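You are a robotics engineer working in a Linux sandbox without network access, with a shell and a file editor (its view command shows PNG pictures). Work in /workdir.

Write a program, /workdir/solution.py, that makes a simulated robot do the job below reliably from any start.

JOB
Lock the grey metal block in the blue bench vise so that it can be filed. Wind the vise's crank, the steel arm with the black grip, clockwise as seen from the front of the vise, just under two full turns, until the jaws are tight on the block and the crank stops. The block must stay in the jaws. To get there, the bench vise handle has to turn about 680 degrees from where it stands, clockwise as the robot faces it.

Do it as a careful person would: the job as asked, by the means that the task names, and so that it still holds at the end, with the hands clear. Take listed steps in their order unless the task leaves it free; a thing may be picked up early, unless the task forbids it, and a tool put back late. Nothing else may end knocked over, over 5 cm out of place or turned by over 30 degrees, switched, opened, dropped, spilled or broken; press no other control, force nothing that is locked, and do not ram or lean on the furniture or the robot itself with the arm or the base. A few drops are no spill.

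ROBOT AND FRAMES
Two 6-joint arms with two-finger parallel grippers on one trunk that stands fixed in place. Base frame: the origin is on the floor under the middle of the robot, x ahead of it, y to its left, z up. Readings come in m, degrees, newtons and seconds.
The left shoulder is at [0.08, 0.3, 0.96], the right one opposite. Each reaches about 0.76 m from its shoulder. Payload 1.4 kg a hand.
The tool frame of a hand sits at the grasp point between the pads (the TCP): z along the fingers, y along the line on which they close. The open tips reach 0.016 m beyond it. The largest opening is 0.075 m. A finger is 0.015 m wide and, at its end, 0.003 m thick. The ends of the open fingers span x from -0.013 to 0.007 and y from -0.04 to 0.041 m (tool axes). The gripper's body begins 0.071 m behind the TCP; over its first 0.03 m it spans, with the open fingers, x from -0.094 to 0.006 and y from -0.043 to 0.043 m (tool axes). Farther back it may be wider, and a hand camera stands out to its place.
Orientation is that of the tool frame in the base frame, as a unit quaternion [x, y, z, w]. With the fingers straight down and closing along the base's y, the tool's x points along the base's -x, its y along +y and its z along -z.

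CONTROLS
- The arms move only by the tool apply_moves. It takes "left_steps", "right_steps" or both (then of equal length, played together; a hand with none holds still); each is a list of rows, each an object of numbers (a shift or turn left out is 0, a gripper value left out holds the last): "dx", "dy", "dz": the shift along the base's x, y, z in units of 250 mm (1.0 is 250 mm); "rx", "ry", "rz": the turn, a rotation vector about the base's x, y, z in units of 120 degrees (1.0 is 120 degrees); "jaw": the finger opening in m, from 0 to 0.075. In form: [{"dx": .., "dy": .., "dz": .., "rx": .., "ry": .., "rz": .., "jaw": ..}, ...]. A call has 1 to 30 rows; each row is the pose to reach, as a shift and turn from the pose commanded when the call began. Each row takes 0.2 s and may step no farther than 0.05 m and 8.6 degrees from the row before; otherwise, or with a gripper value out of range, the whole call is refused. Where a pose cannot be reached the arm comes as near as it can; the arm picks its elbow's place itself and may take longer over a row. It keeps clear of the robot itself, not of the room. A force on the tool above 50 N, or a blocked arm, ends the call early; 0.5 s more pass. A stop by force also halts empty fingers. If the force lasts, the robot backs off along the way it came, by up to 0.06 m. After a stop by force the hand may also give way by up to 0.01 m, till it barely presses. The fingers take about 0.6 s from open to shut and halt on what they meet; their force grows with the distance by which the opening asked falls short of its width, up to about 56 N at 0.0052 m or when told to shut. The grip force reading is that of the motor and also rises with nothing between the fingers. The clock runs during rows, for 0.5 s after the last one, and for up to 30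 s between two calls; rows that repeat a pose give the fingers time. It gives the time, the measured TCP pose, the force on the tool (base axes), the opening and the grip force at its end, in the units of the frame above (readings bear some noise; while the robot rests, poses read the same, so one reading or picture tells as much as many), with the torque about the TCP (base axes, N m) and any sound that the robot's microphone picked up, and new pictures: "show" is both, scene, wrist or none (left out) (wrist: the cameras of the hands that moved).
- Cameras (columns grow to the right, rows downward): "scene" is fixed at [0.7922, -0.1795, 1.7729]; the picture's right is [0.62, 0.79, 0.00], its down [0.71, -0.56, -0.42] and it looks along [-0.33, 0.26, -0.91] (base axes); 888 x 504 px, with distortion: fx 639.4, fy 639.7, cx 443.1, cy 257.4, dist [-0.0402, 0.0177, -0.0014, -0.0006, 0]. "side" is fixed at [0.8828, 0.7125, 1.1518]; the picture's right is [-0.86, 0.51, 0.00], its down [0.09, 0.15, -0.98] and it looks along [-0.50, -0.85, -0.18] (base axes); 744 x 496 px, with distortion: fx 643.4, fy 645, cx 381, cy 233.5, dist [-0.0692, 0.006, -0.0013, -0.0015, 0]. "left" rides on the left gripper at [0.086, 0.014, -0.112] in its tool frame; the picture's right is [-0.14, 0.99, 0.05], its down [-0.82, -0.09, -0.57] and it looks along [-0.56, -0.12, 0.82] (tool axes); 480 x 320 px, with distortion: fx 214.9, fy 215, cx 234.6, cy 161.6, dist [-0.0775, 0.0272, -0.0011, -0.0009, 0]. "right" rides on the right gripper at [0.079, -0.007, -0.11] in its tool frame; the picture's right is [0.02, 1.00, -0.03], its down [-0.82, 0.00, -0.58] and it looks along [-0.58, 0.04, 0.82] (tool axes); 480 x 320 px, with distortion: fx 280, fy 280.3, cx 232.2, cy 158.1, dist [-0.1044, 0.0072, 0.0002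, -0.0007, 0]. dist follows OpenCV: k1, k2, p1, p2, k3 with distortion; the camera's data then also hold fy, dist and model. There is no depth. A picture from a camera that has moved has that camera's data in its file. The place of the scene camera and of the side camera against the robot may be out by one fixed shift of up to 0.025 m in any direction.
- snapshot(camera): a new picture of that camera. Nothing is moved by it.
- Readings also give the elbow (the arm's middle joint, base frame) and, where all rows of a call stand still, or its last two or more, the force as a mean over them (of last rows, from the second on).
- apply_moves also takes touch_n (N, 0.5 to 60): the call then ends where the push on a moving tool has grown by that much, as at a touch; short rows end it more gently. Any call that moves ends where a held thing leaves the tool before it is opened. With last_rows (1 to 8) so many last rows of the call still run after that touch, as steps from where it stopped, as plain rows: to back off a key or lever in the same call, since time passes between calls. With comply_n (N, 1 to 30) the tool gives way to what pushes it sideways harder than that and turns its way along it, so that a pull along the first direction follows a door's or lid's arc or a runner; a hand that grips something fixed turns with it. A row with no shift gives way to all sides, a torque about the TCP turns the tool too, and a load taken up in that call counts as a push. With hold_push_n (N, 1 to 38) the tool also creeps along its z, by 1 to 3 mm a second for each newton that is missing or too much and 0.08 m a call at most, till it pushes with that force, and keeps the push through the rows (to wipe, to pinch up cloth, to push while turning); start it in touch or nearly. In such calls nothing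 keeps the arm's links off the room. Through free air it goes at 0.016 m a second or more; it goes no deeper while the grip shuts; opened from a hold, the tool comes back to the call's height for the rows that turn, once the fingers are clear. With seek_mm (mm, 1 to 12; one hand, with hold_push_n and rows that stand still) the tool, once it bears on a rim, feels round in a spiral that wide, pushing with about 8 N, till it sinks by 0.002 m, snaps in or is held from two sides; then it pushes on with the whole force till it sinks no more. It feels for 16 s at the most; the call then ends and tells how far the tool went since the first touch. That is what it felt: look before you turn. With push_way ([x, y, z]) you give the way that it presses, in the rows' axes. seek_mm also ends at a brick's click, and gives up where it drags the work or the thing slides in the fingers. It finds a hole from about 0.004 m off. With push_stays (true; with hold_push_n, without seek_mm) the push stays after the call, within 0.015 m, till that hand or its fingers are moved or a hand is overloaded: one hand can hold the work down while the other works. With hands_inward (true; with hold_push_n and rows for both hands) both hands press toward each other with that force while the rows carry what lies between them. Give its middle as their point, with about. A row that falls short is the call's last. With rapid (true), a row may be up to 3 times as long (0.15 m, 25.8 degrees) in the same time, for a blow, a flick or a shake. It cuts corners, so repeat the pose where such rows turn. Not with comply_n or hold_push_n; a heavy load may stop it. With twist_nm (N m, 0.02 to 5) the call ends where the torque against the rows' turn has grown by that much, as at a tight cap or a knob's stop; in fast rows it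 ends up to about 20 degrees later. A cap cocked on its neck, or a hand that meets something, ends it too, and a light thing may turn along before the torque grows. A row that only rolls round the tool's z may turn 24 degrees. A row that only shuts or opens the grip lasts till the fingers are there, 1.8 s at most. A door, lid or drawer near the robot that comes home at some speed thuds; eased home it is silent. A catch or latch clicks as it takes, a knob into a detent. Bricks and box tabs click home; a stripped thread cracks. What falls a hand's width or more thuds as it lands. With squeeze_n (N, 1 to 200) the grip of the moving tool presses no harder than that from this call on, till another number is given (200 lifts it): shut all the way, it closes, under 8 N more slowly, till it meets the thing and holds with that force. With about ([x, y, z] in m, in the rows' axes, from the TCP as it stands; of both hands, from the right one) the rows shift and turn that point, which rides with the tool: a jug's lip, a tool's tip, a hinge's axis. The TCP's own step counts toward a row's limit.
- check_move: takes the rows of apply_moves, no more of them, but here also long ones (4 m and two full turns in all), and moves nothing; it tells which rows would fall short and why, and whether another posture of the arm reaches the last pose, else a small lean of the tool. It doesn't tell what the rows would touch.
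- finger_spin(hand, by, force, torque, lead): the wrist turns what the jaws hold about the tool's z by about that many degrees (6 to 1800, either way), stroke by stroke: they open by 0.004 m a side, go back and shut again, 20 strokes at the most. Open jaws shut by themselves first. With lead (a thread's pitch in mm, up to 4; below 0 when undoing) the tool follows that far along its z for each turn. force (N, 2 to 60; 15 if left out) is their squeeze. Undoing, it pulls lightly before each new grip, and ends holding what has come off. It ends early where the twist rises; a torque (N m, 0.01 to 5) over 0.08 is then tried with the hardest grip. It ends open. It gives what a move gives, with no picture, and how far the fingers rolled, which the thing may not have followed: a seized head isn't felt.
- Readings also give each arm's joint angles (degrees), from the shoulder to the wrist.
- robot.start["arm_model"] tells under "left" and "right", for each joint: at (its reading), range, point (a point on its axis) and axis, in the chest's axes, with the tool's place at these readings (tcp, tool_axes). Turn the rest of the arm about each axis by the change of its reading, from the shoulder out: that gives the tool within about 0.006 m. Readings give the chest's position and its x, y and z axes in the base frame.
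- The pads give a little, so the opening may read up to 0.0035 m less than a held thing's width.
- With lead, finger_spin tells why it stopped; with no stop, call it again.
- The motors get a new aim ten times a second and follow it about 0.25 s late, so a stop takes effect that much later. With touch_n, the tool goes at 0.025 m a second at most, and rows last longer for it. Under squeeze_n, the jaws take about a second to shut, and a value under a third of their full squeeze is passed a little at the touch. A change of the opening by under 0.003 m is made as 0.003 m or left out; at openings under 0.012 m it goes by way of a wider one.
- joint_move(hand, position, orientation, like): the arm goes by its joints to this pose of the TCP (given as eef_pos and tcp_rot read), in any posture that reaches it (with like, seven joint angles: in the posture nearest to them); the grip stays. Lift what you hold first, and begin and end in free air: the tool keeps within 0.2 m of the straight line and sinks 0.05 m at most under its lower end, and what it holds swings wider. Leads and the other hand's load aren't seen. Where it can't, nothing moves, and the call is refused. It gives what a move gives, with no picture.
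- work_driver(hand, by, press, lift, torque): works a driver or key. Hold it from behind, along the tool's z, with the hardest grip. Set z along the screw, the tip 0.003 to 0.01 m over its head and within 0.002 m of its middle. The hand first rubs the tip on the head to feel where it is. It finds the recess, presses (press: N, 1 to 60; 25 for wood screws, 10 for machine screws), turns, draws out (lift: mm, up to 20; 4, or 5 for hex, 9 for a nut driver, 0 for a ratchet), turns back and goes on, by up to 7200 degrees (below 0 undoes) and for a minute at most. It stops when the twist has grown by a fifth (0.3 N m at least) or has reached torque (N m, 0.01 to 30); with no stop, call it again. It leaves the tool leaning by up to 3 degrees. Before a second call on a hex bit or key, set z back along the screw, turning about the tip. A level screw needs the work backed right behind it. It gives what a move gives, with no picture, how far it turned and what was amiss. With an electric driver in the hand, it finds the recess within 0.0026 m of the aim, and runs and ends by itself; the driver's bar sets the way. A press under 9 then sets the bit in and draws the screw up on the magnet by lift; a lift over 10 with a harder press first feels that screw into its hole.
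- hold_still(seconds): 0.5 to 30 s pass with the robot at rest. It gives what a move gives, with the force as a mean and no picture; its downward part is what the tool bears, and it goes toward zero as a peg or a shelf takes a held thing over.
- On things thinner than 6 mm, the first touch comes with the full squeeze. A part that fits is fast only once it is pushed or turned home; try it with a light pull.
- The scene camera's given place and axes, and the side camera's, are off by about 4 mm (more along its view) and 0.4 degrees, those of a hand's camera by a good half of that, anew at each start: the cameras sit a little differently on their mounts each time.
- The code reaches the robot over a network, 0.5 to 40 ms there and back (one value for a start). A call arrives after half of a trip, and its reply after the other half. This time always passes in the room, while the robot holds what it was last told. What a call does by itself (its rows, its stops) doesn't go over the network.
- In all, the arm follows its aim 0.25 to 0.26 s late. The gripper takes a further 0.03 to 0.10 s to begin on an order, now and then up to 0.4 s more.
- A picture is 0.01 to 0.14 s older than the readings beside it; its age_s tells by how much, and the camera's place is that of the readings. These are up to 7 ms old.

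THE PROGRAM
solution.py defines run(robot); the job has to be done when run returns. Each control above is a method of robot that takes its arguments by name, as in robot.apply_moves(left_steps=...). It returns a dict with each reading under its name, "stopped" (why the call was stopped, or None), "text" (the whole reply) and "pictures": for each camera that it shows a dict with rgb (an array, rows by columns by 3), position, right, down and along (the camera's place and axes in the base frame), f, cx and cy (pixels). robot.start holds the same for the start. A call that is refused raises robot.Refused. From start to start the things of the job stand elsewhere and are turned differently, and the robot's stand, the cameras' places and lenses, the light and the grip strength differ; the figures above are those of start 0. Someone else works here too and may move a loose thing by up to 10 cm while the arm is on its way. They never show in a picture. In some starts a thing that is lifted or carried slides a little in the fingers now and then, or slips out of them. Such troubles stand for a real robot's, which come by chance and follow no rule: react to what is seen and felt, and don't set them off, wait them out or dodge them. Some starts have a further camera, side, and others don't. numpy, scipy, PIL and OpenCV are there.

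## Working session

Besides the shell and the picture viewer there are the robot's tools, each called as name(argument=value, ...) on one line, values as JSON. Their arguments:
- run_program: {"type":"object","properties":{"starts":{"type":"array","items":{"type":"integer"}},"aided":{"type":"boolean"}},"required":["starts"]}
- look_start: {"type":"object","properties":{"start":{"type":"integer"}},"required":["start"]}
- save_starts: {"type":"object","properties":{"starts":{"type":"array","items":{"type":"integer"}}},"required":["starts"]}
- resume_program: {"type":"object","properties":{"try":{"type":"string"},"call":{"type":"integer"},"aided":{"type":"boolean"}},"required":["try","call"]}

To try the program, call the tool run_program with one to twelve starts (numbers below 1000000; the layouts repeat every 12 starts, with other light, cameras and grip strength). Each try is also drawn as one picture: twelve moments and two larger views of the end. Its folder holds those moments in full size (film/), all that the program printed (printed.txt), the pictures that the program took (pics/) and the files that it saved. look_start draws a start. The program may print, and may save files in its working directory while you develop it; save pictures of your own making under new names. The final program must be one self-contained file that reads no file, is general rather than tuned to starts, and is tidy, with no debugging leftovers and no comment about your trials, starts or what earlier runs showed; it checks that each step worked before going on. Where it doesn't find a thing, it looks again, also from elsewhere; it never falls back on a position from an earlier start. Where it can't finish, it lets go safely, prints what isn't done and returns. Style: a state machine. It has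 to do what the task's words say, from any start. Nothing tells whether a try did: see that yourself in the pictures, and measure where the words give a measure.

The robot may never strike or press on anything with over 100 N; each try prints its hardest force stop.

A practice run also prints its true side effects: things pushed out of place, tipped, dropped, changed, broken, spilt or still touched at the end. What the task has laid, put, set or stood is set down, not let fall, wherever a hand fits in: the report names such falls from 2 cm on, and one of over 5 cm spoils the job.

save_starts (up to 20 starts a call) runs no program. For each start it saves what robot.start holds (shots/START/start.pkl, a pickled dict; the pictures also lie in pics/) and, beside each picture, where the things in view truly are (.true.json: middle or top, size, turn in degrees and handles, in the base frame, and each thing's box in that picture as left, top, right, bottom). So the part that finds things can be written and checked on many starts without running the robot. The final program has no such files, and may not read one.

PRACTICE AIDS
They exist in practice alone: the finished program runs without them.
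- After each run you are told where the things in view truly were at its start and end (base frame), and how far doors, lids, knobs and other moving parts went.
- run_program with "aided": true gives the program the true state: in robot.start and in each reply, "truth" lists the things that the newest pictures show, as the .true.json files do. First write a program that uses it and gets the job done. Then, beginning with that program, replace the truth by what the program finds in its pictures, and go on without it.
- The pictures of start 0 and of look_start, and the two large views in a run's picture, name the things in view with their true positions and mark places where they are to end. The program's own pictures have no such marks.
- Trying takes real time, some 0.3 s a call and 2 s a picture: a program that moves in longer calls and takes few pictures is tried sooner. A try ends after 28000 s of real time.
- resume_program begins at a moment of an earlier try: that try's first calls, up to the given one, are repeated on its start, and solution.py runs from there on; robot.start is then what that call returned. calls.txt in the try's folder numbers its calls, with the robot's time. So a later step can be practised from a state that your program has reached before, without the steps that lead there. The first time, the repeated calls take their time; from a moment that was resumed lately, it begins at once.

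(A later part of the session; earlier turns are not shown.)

View /workdir/m_scene.png

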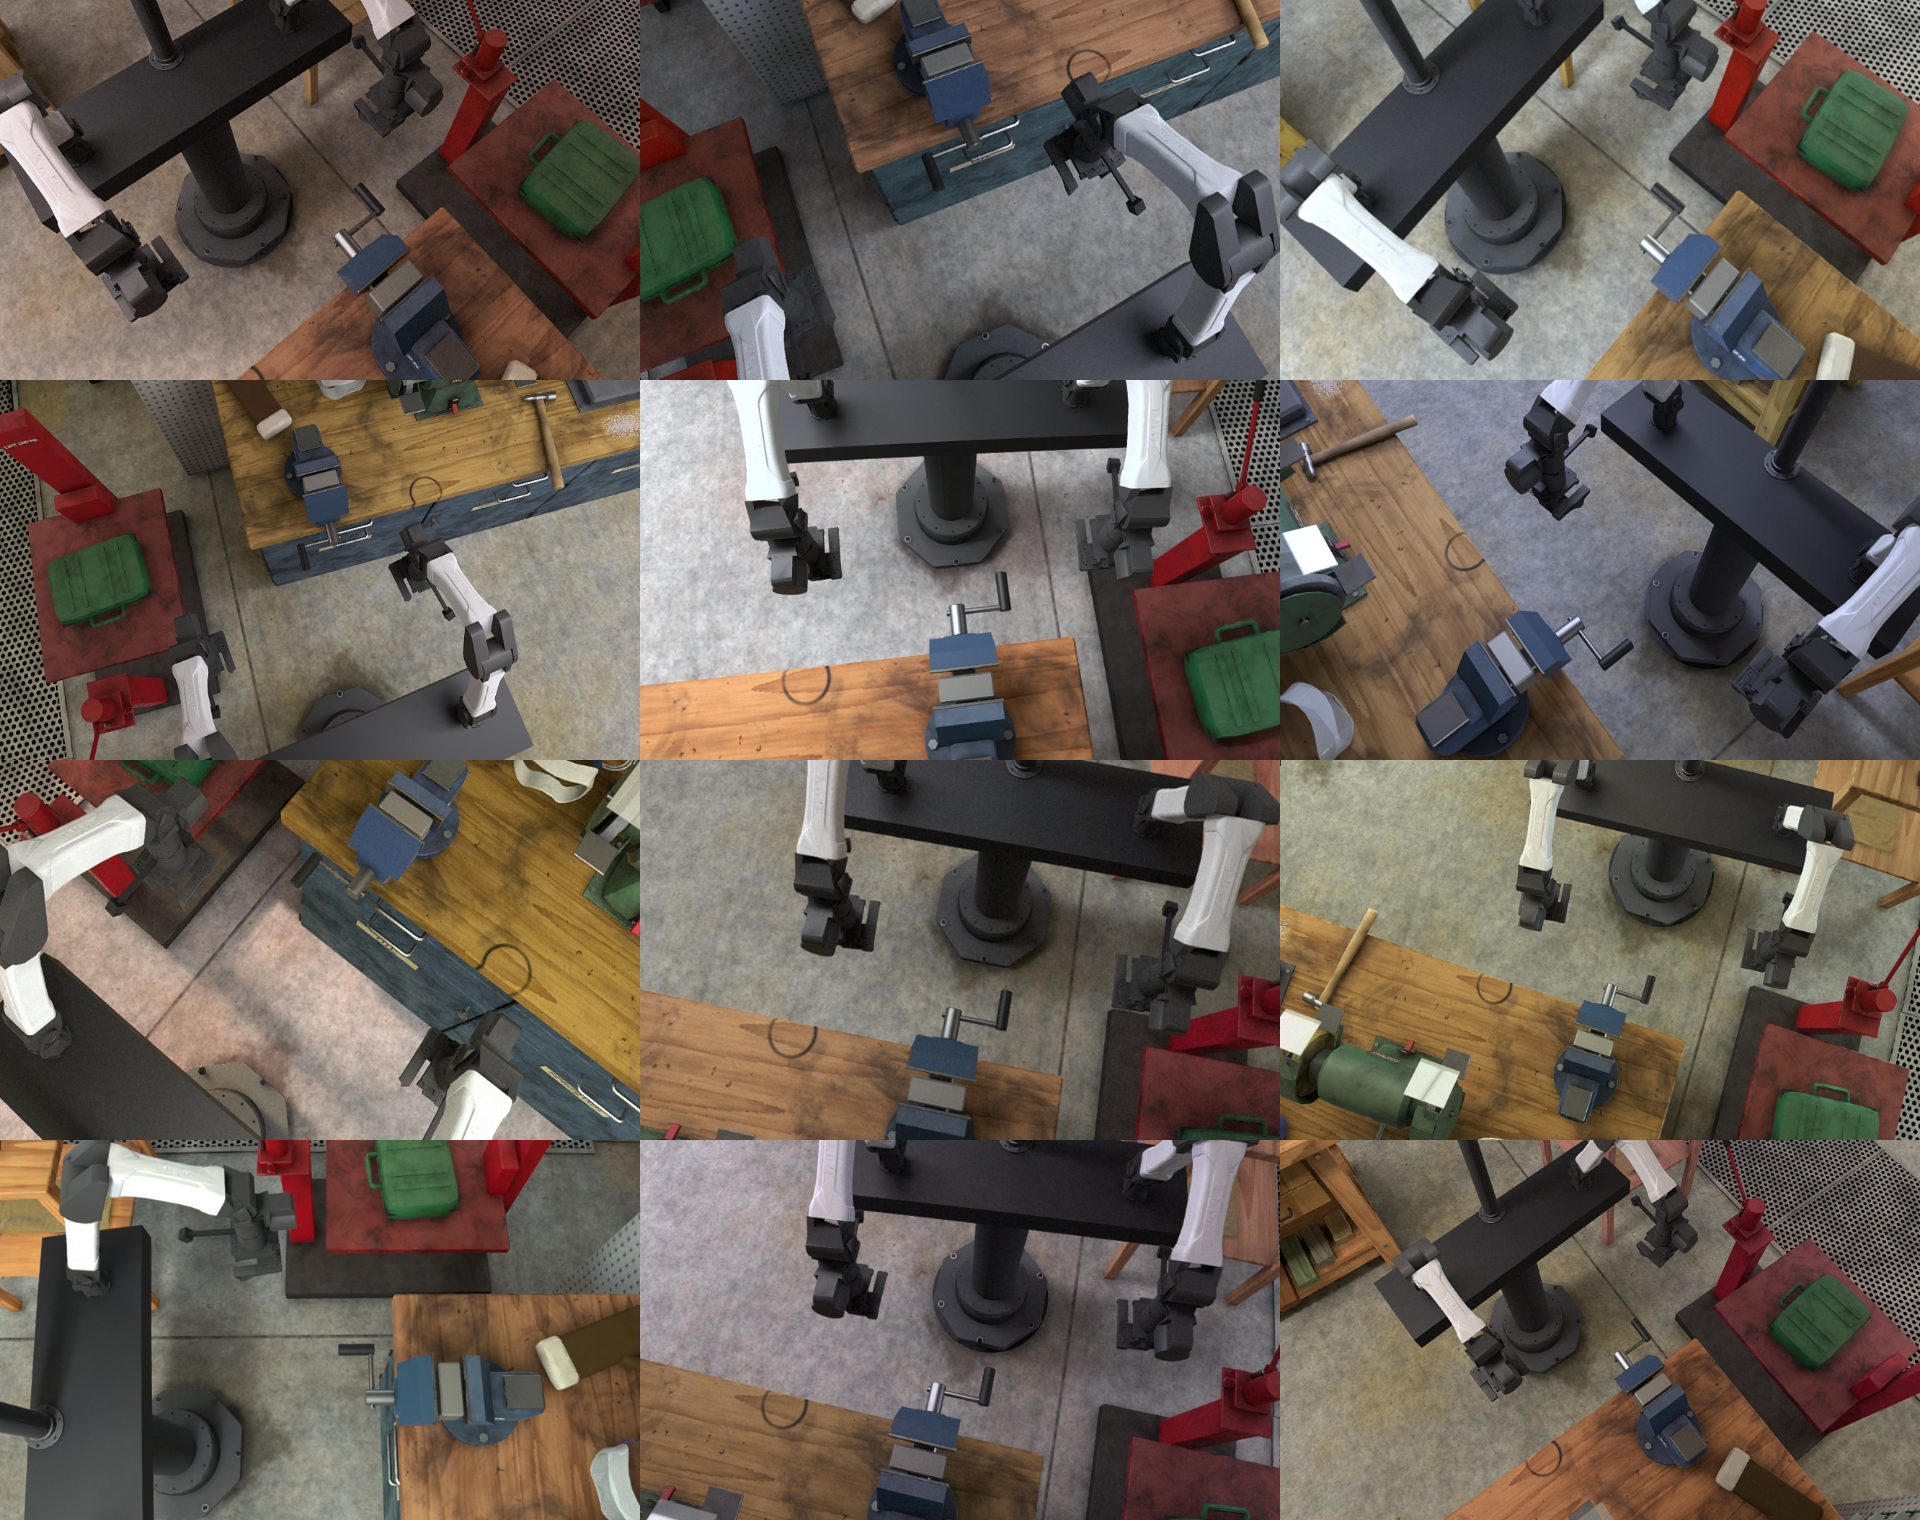

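View /workdir/m_side.png

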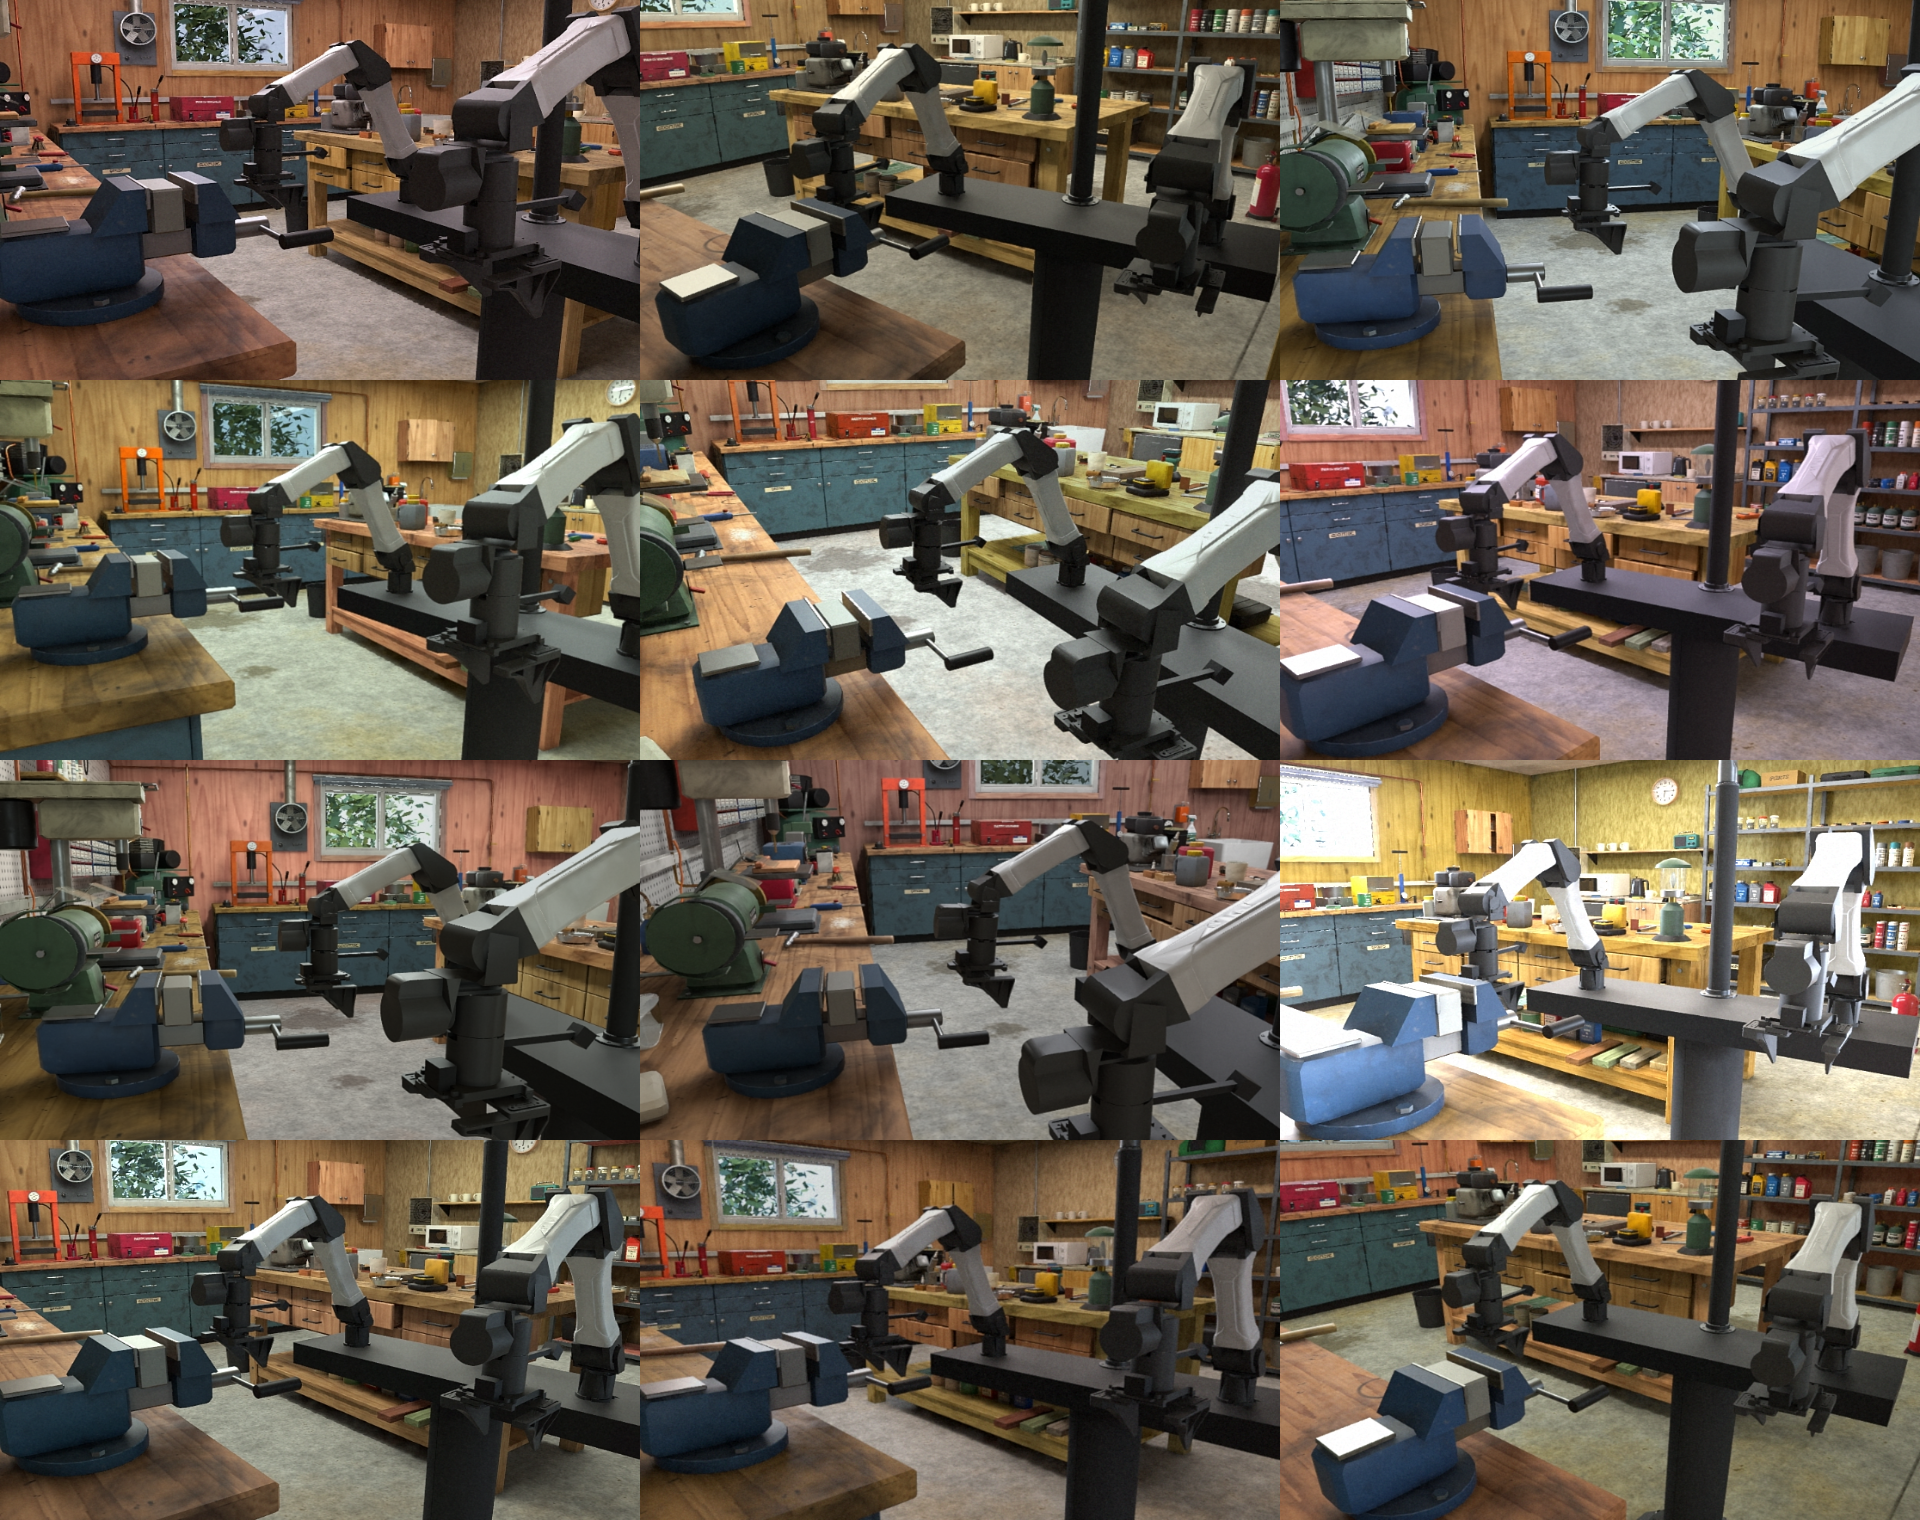

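```bash
cd /workdir; python3 -c "
import cv2,numpy as np,json
rows=[]
for c,ss in (('scene',(4,9,1)),('scene',(6,10,2)),('side',(2,4,12))):
  r=[]
  for s in ss:
    im=cv2.imread(f'shots/{s}/pics/000_{c}.png')
    t=json.load(open(f'shots/{s}/pics/000_{c}.true.json'))['things']
    b=np.array([x['box'] for x in t]);cx=(b[:,0].min()+b[:,2].max())/2;cy=(b[:,1].min()+b[:,3].max())/2
    r.append(cv2.resize(cv2.getRectSubPix(im,(300,240),(cx,cy)),(660,528),interpolation=cv2.INTER_CUBIC))
  rows.append(np.hstack(r))
cv2.imwrite('m.png',np.vstack(rows))
"
cat > solution.py <<'E'
import numpy as np, pickle
from scipy.spatial.transform import Rotation as Rot
def run(robot):
    print(robot.start['truth'])
    print([x for x in dir(robot) if not x.startswith('_')])
    tr=robot.start['truth']
    if isinstance(tr,dict): tr=tr.get('things',tr)
    h=[t for t in tr if t['name']=='bench vise handle'][0]
    P=np.array(h['pivot']);a=np.array(h['axis']);a/=np.linalg.norm(a)
    up=np.array([0,0,1.]);l=np.cross(up,a)
    log=[]
    def ori(roll,pitch=0,yaw=0):
        R=np.column_stack([-up,l,a])
        return Rot.from_rotvec(up*np.radians(yaw))*Rot.from_rotvec(l*np.radians(pitch))*Rot.from_rotvec(a*np.radians(roll))*Rot.from_matrix(R)
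    for (da,dl,dz,roll,pitch,yaw) in [(-.2,0,0,0,25,0),(-.18,0.04,0.05,0,35,0),(-.16,0.09,0,0,0,0),(-.16,0.09,0,-90,0,0),(-.16,0.09,0,90,0,0),(-.16,0.0,0.09,0,0,0),(-.16,-.09,0,90,0,0),(-.16,-.09,0,-90,0,0)]:
        p=P+a*da+l*dl+up*dz
        try:
            r=robot.joint_move(hand='right',position=p.tolist(),orientation=ori(roll,pitch,yaw).as_quat().tolist())
        except robot.Refused as e:
            print('refused',e);continue
        print('cmd',p,ori(roll,pitch,yaw).as_quat());print(r['text'])
        r=robot.apply_moves(right_steps=[{}],show='both')
        print(r['text'],list(r),list(r['pictures']))
        log.append(r)
    print(robot.check_move(right_steps=[{'dx':0.1},{'dx':2}]))
    s=robot.snapshot(camera='right');print({k:v for k,v in s.items() if k!='pictures'})
    pickle.dump(log,open('log.pkl','wb'))
E
```

```text
(no output)
```

View /workdir/m.png

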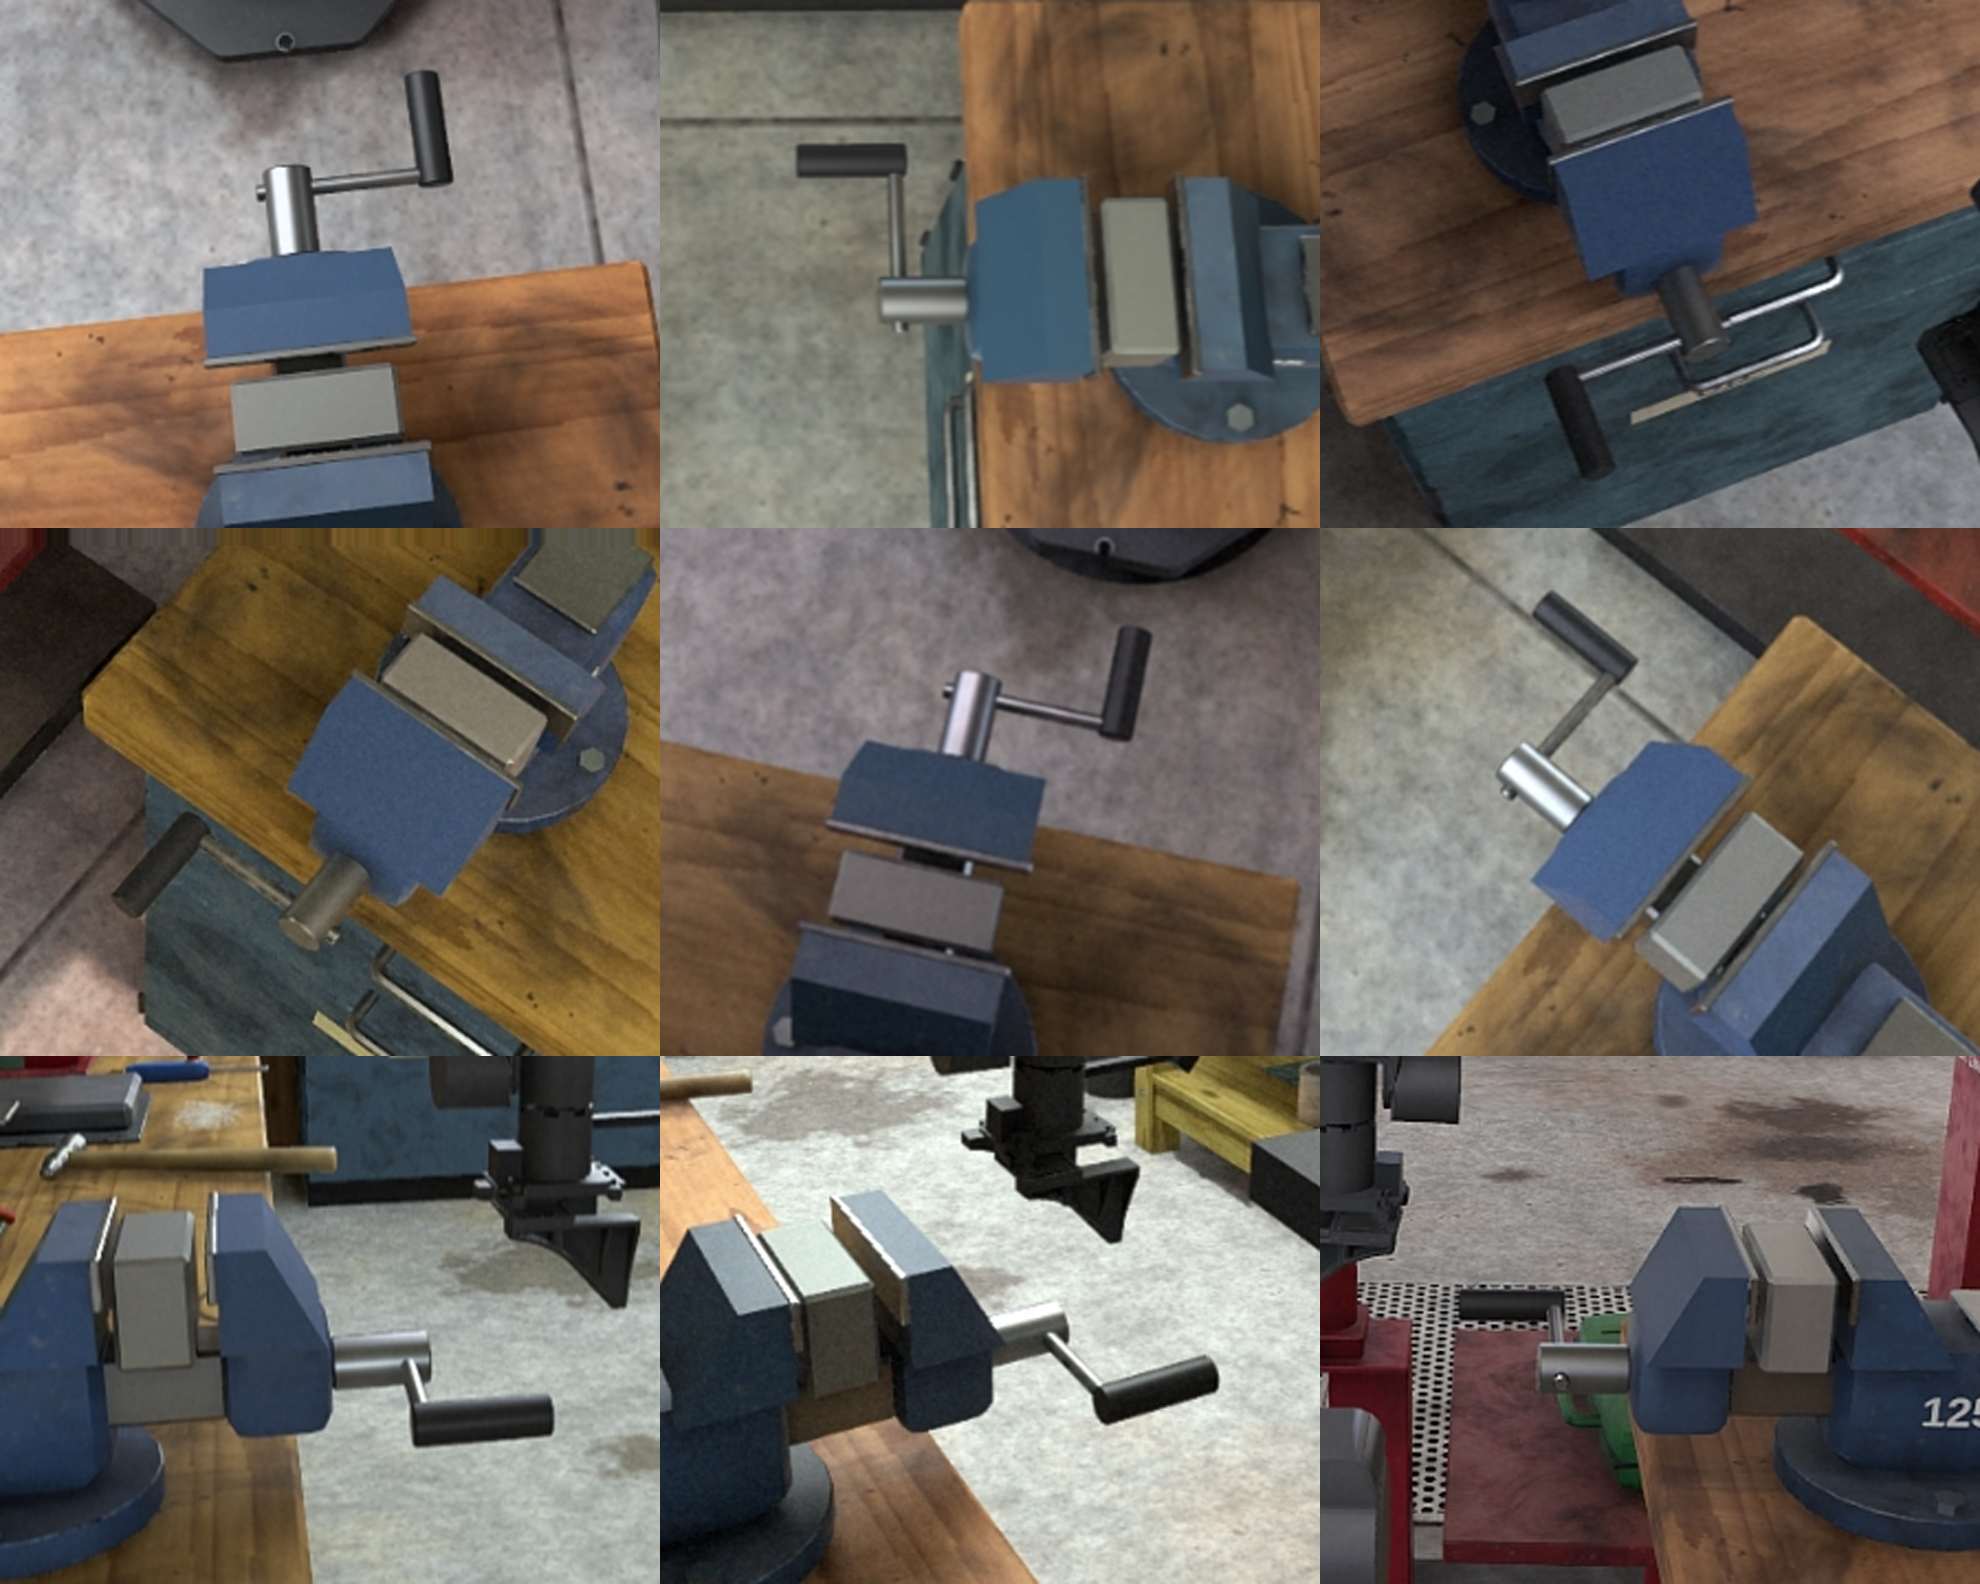

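run_program(starts=[2], aided=true)

```text
start 2: the program ran to its end; ended at 17 s after 18 calls; force stops 0; side effects: none; picture: runs/002_start2/film.png
truly, at the start (base frame, m): bench vise handle middle [0.609, 0.029, 0.948], turned to -180.0 degrees (shut -4620.0, open 2880.0); aluminium block middle [0.74, -0.017, 0.998], turned -94.0 degrees; bench vise jaw middle [0.728, -0.016, 0.966], slid to -0.003 (shut -0.077, open 0.048)
truly, at the end (base frame, m): bench vise handle middle [0.609, 0.029, 0.948], turned to -180.0 degrees (shut -4620.0, open 2880.0); aluminium block middle [0.74, -0.017, 0.998], turned -94.0 degrees; bench vise jaw middle [0.728, -0.016, 0.966], slid to -0.003 (shut -0.077, open 0.048)
truly, parts that move: bench vise handle turns from -4620 (shut) to 2880 (open) degrees: -180 at the start, -180 to -180 on the way, -180 at the end; bench vise jaw slides from -77 (shut) to 48 (open) mm: -3 at the start, -3 to -3 on the way, -3 at the end
1, 90.3, -0.2]
left_elbow: [0.198, 0.2999, 1.196]
right_eef_pos: [0.4801, -0.0905, 0.9511]
right_tcp_rot: [-0.478, 0.518, -0.514, 0.488]
right_contact_force: [-0.9, -3.0, 1.5]
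right_mean force: [-1.47, -2.77, 1.87]
right_torque: [0.06, -0.02, 0.03]
right_opening: 0.075
right_finger_force: 0.0
right_joint angles: [45.8, 36.3, 0.0, 129.4, -76.2, 139.6, -89.6]
right_elbow: [0.183, -0.1739, 1.1728]
right joints allow a turn about the tool's z of: [200.0, -20.0]
chest position: [0.0, 0.0, 0.9599]
chest axes: [[1.0, 0.0, 0.0], [0.0, 1.0, 0.0], [0.0, 0.0, 1.0]] ['stopped', 'text', 't', 'left_eef_pos', 'left_tcp_rot', 'left_contact_force', 'left_mean force', 'left_torque', 'left_opening', 'left_finger_force', 'left_joint angles', 'left_elbow', 'right_eef_pos', 'right_tcp_rot', 'right_contact_force', 'right_mean force', 'right_torque', 'right_opening', 'right_finger_force', 'right_joint angles', 'right_elbow', "right joints allow a turn about the tool's z of", 'chest position', 'chest axes', 'truth', 'pictures'] ['scene', 'right']
{'stopped': None, 'text': 'right hand would fall short: row 2 (row 2: the arm is stretched; short by 0.209 m and 0.0 degrees; no clear posture reaches the last pose from here)', 'right hand would fall short': 'row 2 (row 2: the arm is stretched; short by 0.209 m and 0.0 degrees; no clear posture reaches the last pose from here)', 'truth': [{'name': 'bench vise handle', 'centre': [0.609, 0.029, 0.948], 'handles': [[0.582, 0.084, 0.948]], 'moves': 'turns', 'axis': [1.0, -0.07, 0.0], 'pivot': [0.646, -0.01, 0.948], 'now': -180.0, 'shut_open': [-4620.0, 2880.0]}, {'name': 'aluminium block', 'centre': [0.74, -0.017, 0.998], 'size': [0.09, 0.04, 0.06], 'yaw': -94.0, 'tilt': 0, 'foot_top_z': [0.968, 1.028]}, {'name': 'bench vise jaw', 'centre': [0.728, -0.016, 0.966], 'moves': 'slides', 'axis': [1.0, -0.07, 0.0], 'now': -0.003, 'shut_open': [-0.077, 0.048]}], 'pictures': {}}
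{'stopped': None, 'text': 'taken', 'taken': '', 'truth': [{'name': 'bench vise handle', 'centre': [0.609, 0.029, 0.948], 'handles': [[0.582, 0.084, 0.948]], 'moves': 'turns', 'axis': [1.0, -0.07, 0.0], 'pivot': [0.646, -0.01, 0.948], 'now': -180.0, 'shut_open': [-4620.0, 2880.0]}, {'name': 'aluminium block', 'centre': [0.74, -0.017, 0.998], 'size': [0.09, 0.04, 0.06], 'yaw': -94.0, 'tilt': 0, 'foot_top_z': [0.968, 1.028]}, {'name': 'bench vise jaw', 'centre': [0.728, -0.016, 0.966], 'moves': 'slides', 'axis': [1.0, -0.07, 0.0], 'now': -0.003, 'shut_open': [-0.077, 0.048]}]}
```

```bash
cd /workdir; ls -R runs/002_start2 | head -70; cat runs/002_start2/calls.txt | cut -c1-200; grep -v -E '^left|^chest' runs/002_start2/printed.txt | cut -c1-300 | head -150; python3 -c "
import cv2,glob,numpy as np
f=sorted(glob.glob('runs/002_start2/pics/*right.png'))[-9:]
ims=[cv2.resize(cv2.imread(x),(660,440)) for x in f]
cv2.imwrite('m.png',np.vstack([np.hstack(ims[i:i+3]) for i in range(0,9,3)]))"
```

```text
runs/002_start2:
calls.txt
film
film.png
log.pkl
pics
printed.txt
solution.py

runs/002_start2/film:
00_0s.png
01_2s.png
02_4s.png
03_4s.png
04_6s.png
05_8s.png
06_11s.png
07_13s.png
08_15s.png
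09_15s.png
10_17s.png
11_17s.png

runs/002_start2/pics:
000_left.json
000_left.png
000_right.json
000_right.png
000_scene.json
000_scene.png
000_side.json
000_side.png
002_right.json
002_right.png
002_scene.json
002_scene.png
004_right.json
004_right.png
004_scene.json
004_scene.png
006_right.json
006_right.png
006_scene.json
006_scene.png
008_right.json
008_right.png
008_scene.json
008_scene.png
010_right.json
010_right.png
010_scene.json
010_scene.png
012_right.json
012_right.png
012_scene.json
012_scene.png
014_right.json
014_right.png
014_scene.json
014_scene.png
016_right.json
016_right.png
016_scene.json
016_scene.png
018_right.json
018_right.png
1 1.3 s joint_move
2 2.1 s apply_moves
3 3.2 s joint_move
4 4.0 s apply_moves
5 5.2 s joint_move
6 6.0 s apply_moves
7 7.3 s joint_move
8 8.0 s apply_moves
9 9.8 s joint_move
10 10.6 s apply_moves
11 11.9 s joint_move
12 12.6 s apply_moves
13 13.9 s joint_move
14 14.7 s apply_moves
15 16.5 s joint_move
16 17.2 s apply_moves
17 17.3 s check_move
18 17.3 s snapshot
[{'name': 'bench vise handle', 'centre': [0.609, 0.029, 0.948], 'handles': [[0.582, 0.084, 0.948]], 'moves': 'turns', 'axis': [1.0, -0.07, 0.0], 'pivot': [0.646, -0.01, 0.948], 'now': -180.0, 'shut_open': [-4620.0, 2880.0]}, {'name': 'aluminium block', 'centre': [0.74, -0.017, 0.998], 'size': [0.09,
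['Refused', 'start']
cmd [0.44648821 0.00396583 0.948     ] [ 0.02946463  0.8428766  -0.01877104  0.53697162]
t: 1.3
right_eef_pos: [0.4462, 0.0053, 0.944]
right_tcp_rot: [0.024, 0.845, -0.02, 0.534]
right_contact_force: [4.3, 6.3, 0.6]
right_torque: [0.0, 0.11, 0.0]
right_opening: 0.075
right_finger_force: 0.1
right_joint angles: [50.9, 21.8, 0.0, 106.1, 1.6, 137.5, 30.8]
right_elbow: [0.1341, -0.208, 1.2048]
t: 2.1
right_eef_pos: [0.4459, 0.0056, 0.943]
right_tcp_rot: [0.024, 0.845, -0.02, 0.534]
right_contact_force: [2.4, 4.0, -0.3]
right_mean force: [2.75, 4.03, -0.33]
right_torque: [-0.05, 0.08, 0.0]
right_opening: 0.075
right_finger_force: 0.1
right_joint angles: [51.0, 21.8, 0.0, 106.3, 1.5, 137.6, 30.8]
right_elbow: [0.1341, -0.208, 1.2048]
right joints allow a turn about the tool's z of: [80.0, -150.0]
cmd [0.46923255 0.0424716  0.998     ] [ 0.03098851  0.88646936 -0.0161316   0.46146674]
t: 3.2
right_eef_pos: [0.4673, 0.042, 0.999]
right_tcp_rot: [0.029, 0.885, -0.018, 0.465]
right_contact_force: [-5.5, -7.7, -3.5]
right_torque: [-0.01, -0.11, 0.03]
right_opening: 0.075
right_finger_force: 0.0
right_joint angles: [49.8, 31.5, 0.0, 72.1, 35.9, 131.7, 37.5]
right_elbow: [0.162, -0.1791, 1.185]
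t: 4.0
right_eef_pos: [0.4673, 0.042, 0.9993]
right_tcp_rot: [0.029, 0.884, -0.018, 0.465]
right_contact_force: [-3.3, -4.2, -1.8]
right_mean force: [-3.85, -5.07, -1.89]
right_torque: [-0.01, -0.06, 0.0]
right_opening: 0.075
right_finger_force: 0.0
right_joint angles: [49.8, 31.5, 0.0, 72.1, 35.9, 131.7, 37.5]
right_elbow: [0.162, -0.1791, 1.185]
right joints allow a turn about the tool's z of: [80.0, -160.0]
cmd [0.49267519 0.09095297 0.948     ] [ 0.0247034   0.70667513 -0.0247034   0.70667513]
t: 5.2
right_eef_pos: [0.4943, 0.0928, 0.9566]
right_tcp_rot: [0.03, 0.705, -0.018, 0.709]
right_contact_force: [1.3, 1.8, 0.7]
right_torque: [0.0, 0.0, 0.05]
right_opening: 0.075
right_finger_force: 0.1
right_joint angles: [56.4, 44.9, 0.0, 94.8, -50.3, 150.4, 0.4]
right_elbow: [0.1741, -0.128, 1.1471]
t: 6.0
right_eef_pos: [0.4936, 0.0915, 0.9534]
right_tcp_rot: [0.028, 0.706, -0.02, 0.707]
right_contact_force: [-0.4, -0.6, 0.7]
right_mean force: [0.45, 0.74, 0.95]
right_torque: [0.0, 0.02, 0.03]
right_opening: 0.075
right_finger_force: 0.0
right_joint angles: [56.4, 45.0, 0.0, 95.3, -50.4, 150.3, 0.5]
right_elbow: [0.1741, -0.128, 1.1471]
right joints allow a turn about the tool's z of: [110.0, -110.0]
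cmd [0.49267519 0.09095297 0.948     ] [-0.48222683  0.51716272 -0.51716272  0.48222683]
t: 7.3
right_eef_pos: [0.4939, 0.0888, 0.9526]
right_tcp_rot: [-0.479, 0.518, -0.517, 0.485]
right_contact_force: [-2.0, -5.1, 2.7]
right_torque: [0.0, 0.03, 0.03]
right_opening: 0.075
right_finger_force: 0.0
right_joint angles: [58.6, 57.8, 0.0, 82.2, -50.5, 152.7, -90.0]
right_elbow: [0.1871, -0.092, 1.101]
t: 8.0
right_eef_pos: [0.4939, 0.0889, 0.9527]
right_tcp_rot: [-0.479, 0.519, -0.516, 0.485]
right_contact_force: [-2.1, -4.2, 2.4]
right_mean force: [-2.24, -4.37, 1.74]
right_torque: [0.02, 0.02, 0.02]
right_opening: 0.075
right_finger_force: 0.0
right_joint angles: [58.6, 57.8, 0.0, 82.2, -50.5, 152.7, -90.0]
right_elbow: [0.1871, -0.092, 1.101]
right joints allow a turn about the tool's z of: [200.0, -20.0]
cmd [0.49267519 0.09095297 0.948     ] [0.51716272 0.48222683 0.48222683 0.51716272]
t: 9.8
right_eef_pos: [0.4917, 0.0923, 0.9405]
right_tcp_rot: [0.514, 0.488, 0.477, 0.52]
right_contact_force: [0.8, 2.7, -0.5]
right_torque: [-0.18, 0.06, -0.05]
right_opening: 0.075
right_finger_force: 0.2
right_joint angles: [53.9, 47.2, 0.0, 107.8, -64.5, 147.8, 89.5]
right_elbow: [0.186, -0.1268, 1.139]
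t: 10.6
right_eef_pos: [0.4918, 0.0923, 0.9407]
right_tcp_rot: [0.514, 0.488, 0.477, 0.52]
right_contact_force: [0.7, 3.1, -3.0]
right_mean force: [1.34, 2.84, -2.49]
right_torque: [-0.08, 0.03, -0.05]
right_opening: 0.075
right_finger_force: 0.0
right_joint angles: [53.9, 47.2, 0.0, 107.8, -64.5, 147.8, 89.5]
right_elbow: [0.186, -0.1268, 1.139]
right joints allow a turn about the tool's z of: [20.0, -200.0]
cmd [0.48639057 0.00117266 1.038     ] [ 0.0247034   0.70667513 -0.0247034   0.70667513]
t: 11.9
right_eef_pos: [0.4864, 0.0041, 1.0349]
right_tcp_rot: [0.026, 0.708, -0.023, 0.706]
right_contact_force: [1.3, 1.2, -0.3]
right_torque: [0.07, 0.03, -0.02]
right_opening: 0.075
right_finger_force: 0.0
right_joint angles: [50.4, 21.4, 0.0, 112.3, -43.4, 144.3, 0.5]
right_elbow: [0.1339, -0.21, 1.206]
t: 12.6
right_eef_pos: [0.4863, 0.0037, 1.0351]
right_tcp_rot: [0.023, 0.708, -0.025, 0.706]
right_contact_force: [2.3, 3.0, -0.2]
right_mean force: [1.09, 2.54, -0.71]
right_torque: [0.07, 0.0, -0.02]
right_opening: 0.075
right_finger_force: 0.0
right_joint angles: [50.4, 21.4, 0.0, 112.3, -43.4, 144.4, 0.1]
right_elbow: [0.1339, -0.21, 1.206]
right joints allow a turn about the tool's z of: [110.0, -110.0]
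cmd [ 0.48010594 -0.08860765  0.948     ] [0.51716272 0.48222683 0.48222683 0.51716272]
t: 13.9
right_eef_pos: [0.4813, -0.087, 0.9525]
right_tcp_rot: [0.515, 0.48, 0.483, 0.52]
right_contact_force: [0.3, 1.4, 2.7]
right_torque: [-0.12, 0.12, -0.06]
right_opening: 0.075
right_finger_force: 0.1
right_joint angles: [35.7, 30.2, 0.0, 144.2, -85.0, 129.7, 89.5]
right_elbow: [0.1841, -0.2109, 1.1881]
t: 14.7
right_eef_pos: [0.4813, -0.0871, 0.9525]
right_tcp_rot: [0.515, 0.48, 0.483, 0.52]
right_contact_force: [0.4, 1.3, 3.2]
right_mean force: [0.11, 0.99, 2.39]
right_torque: [-0.01, 0.03, -0.06]
right_opening: 0.075
right_finger_force: 0.0
right_joint angles: [35.7, 30.2, 0.0, 144.2, -85.0, 129.8, 89.5]
right_elbow: [0.1841, -0.2109, 1.1881]
right joints allow a turn about the tool's z of: [20.0, -200.0]
cmd [ 0.48010594 -0.08860765  0.948     ] [-0.48222683  0.51716272 -0.51716272  0.48222683]
```

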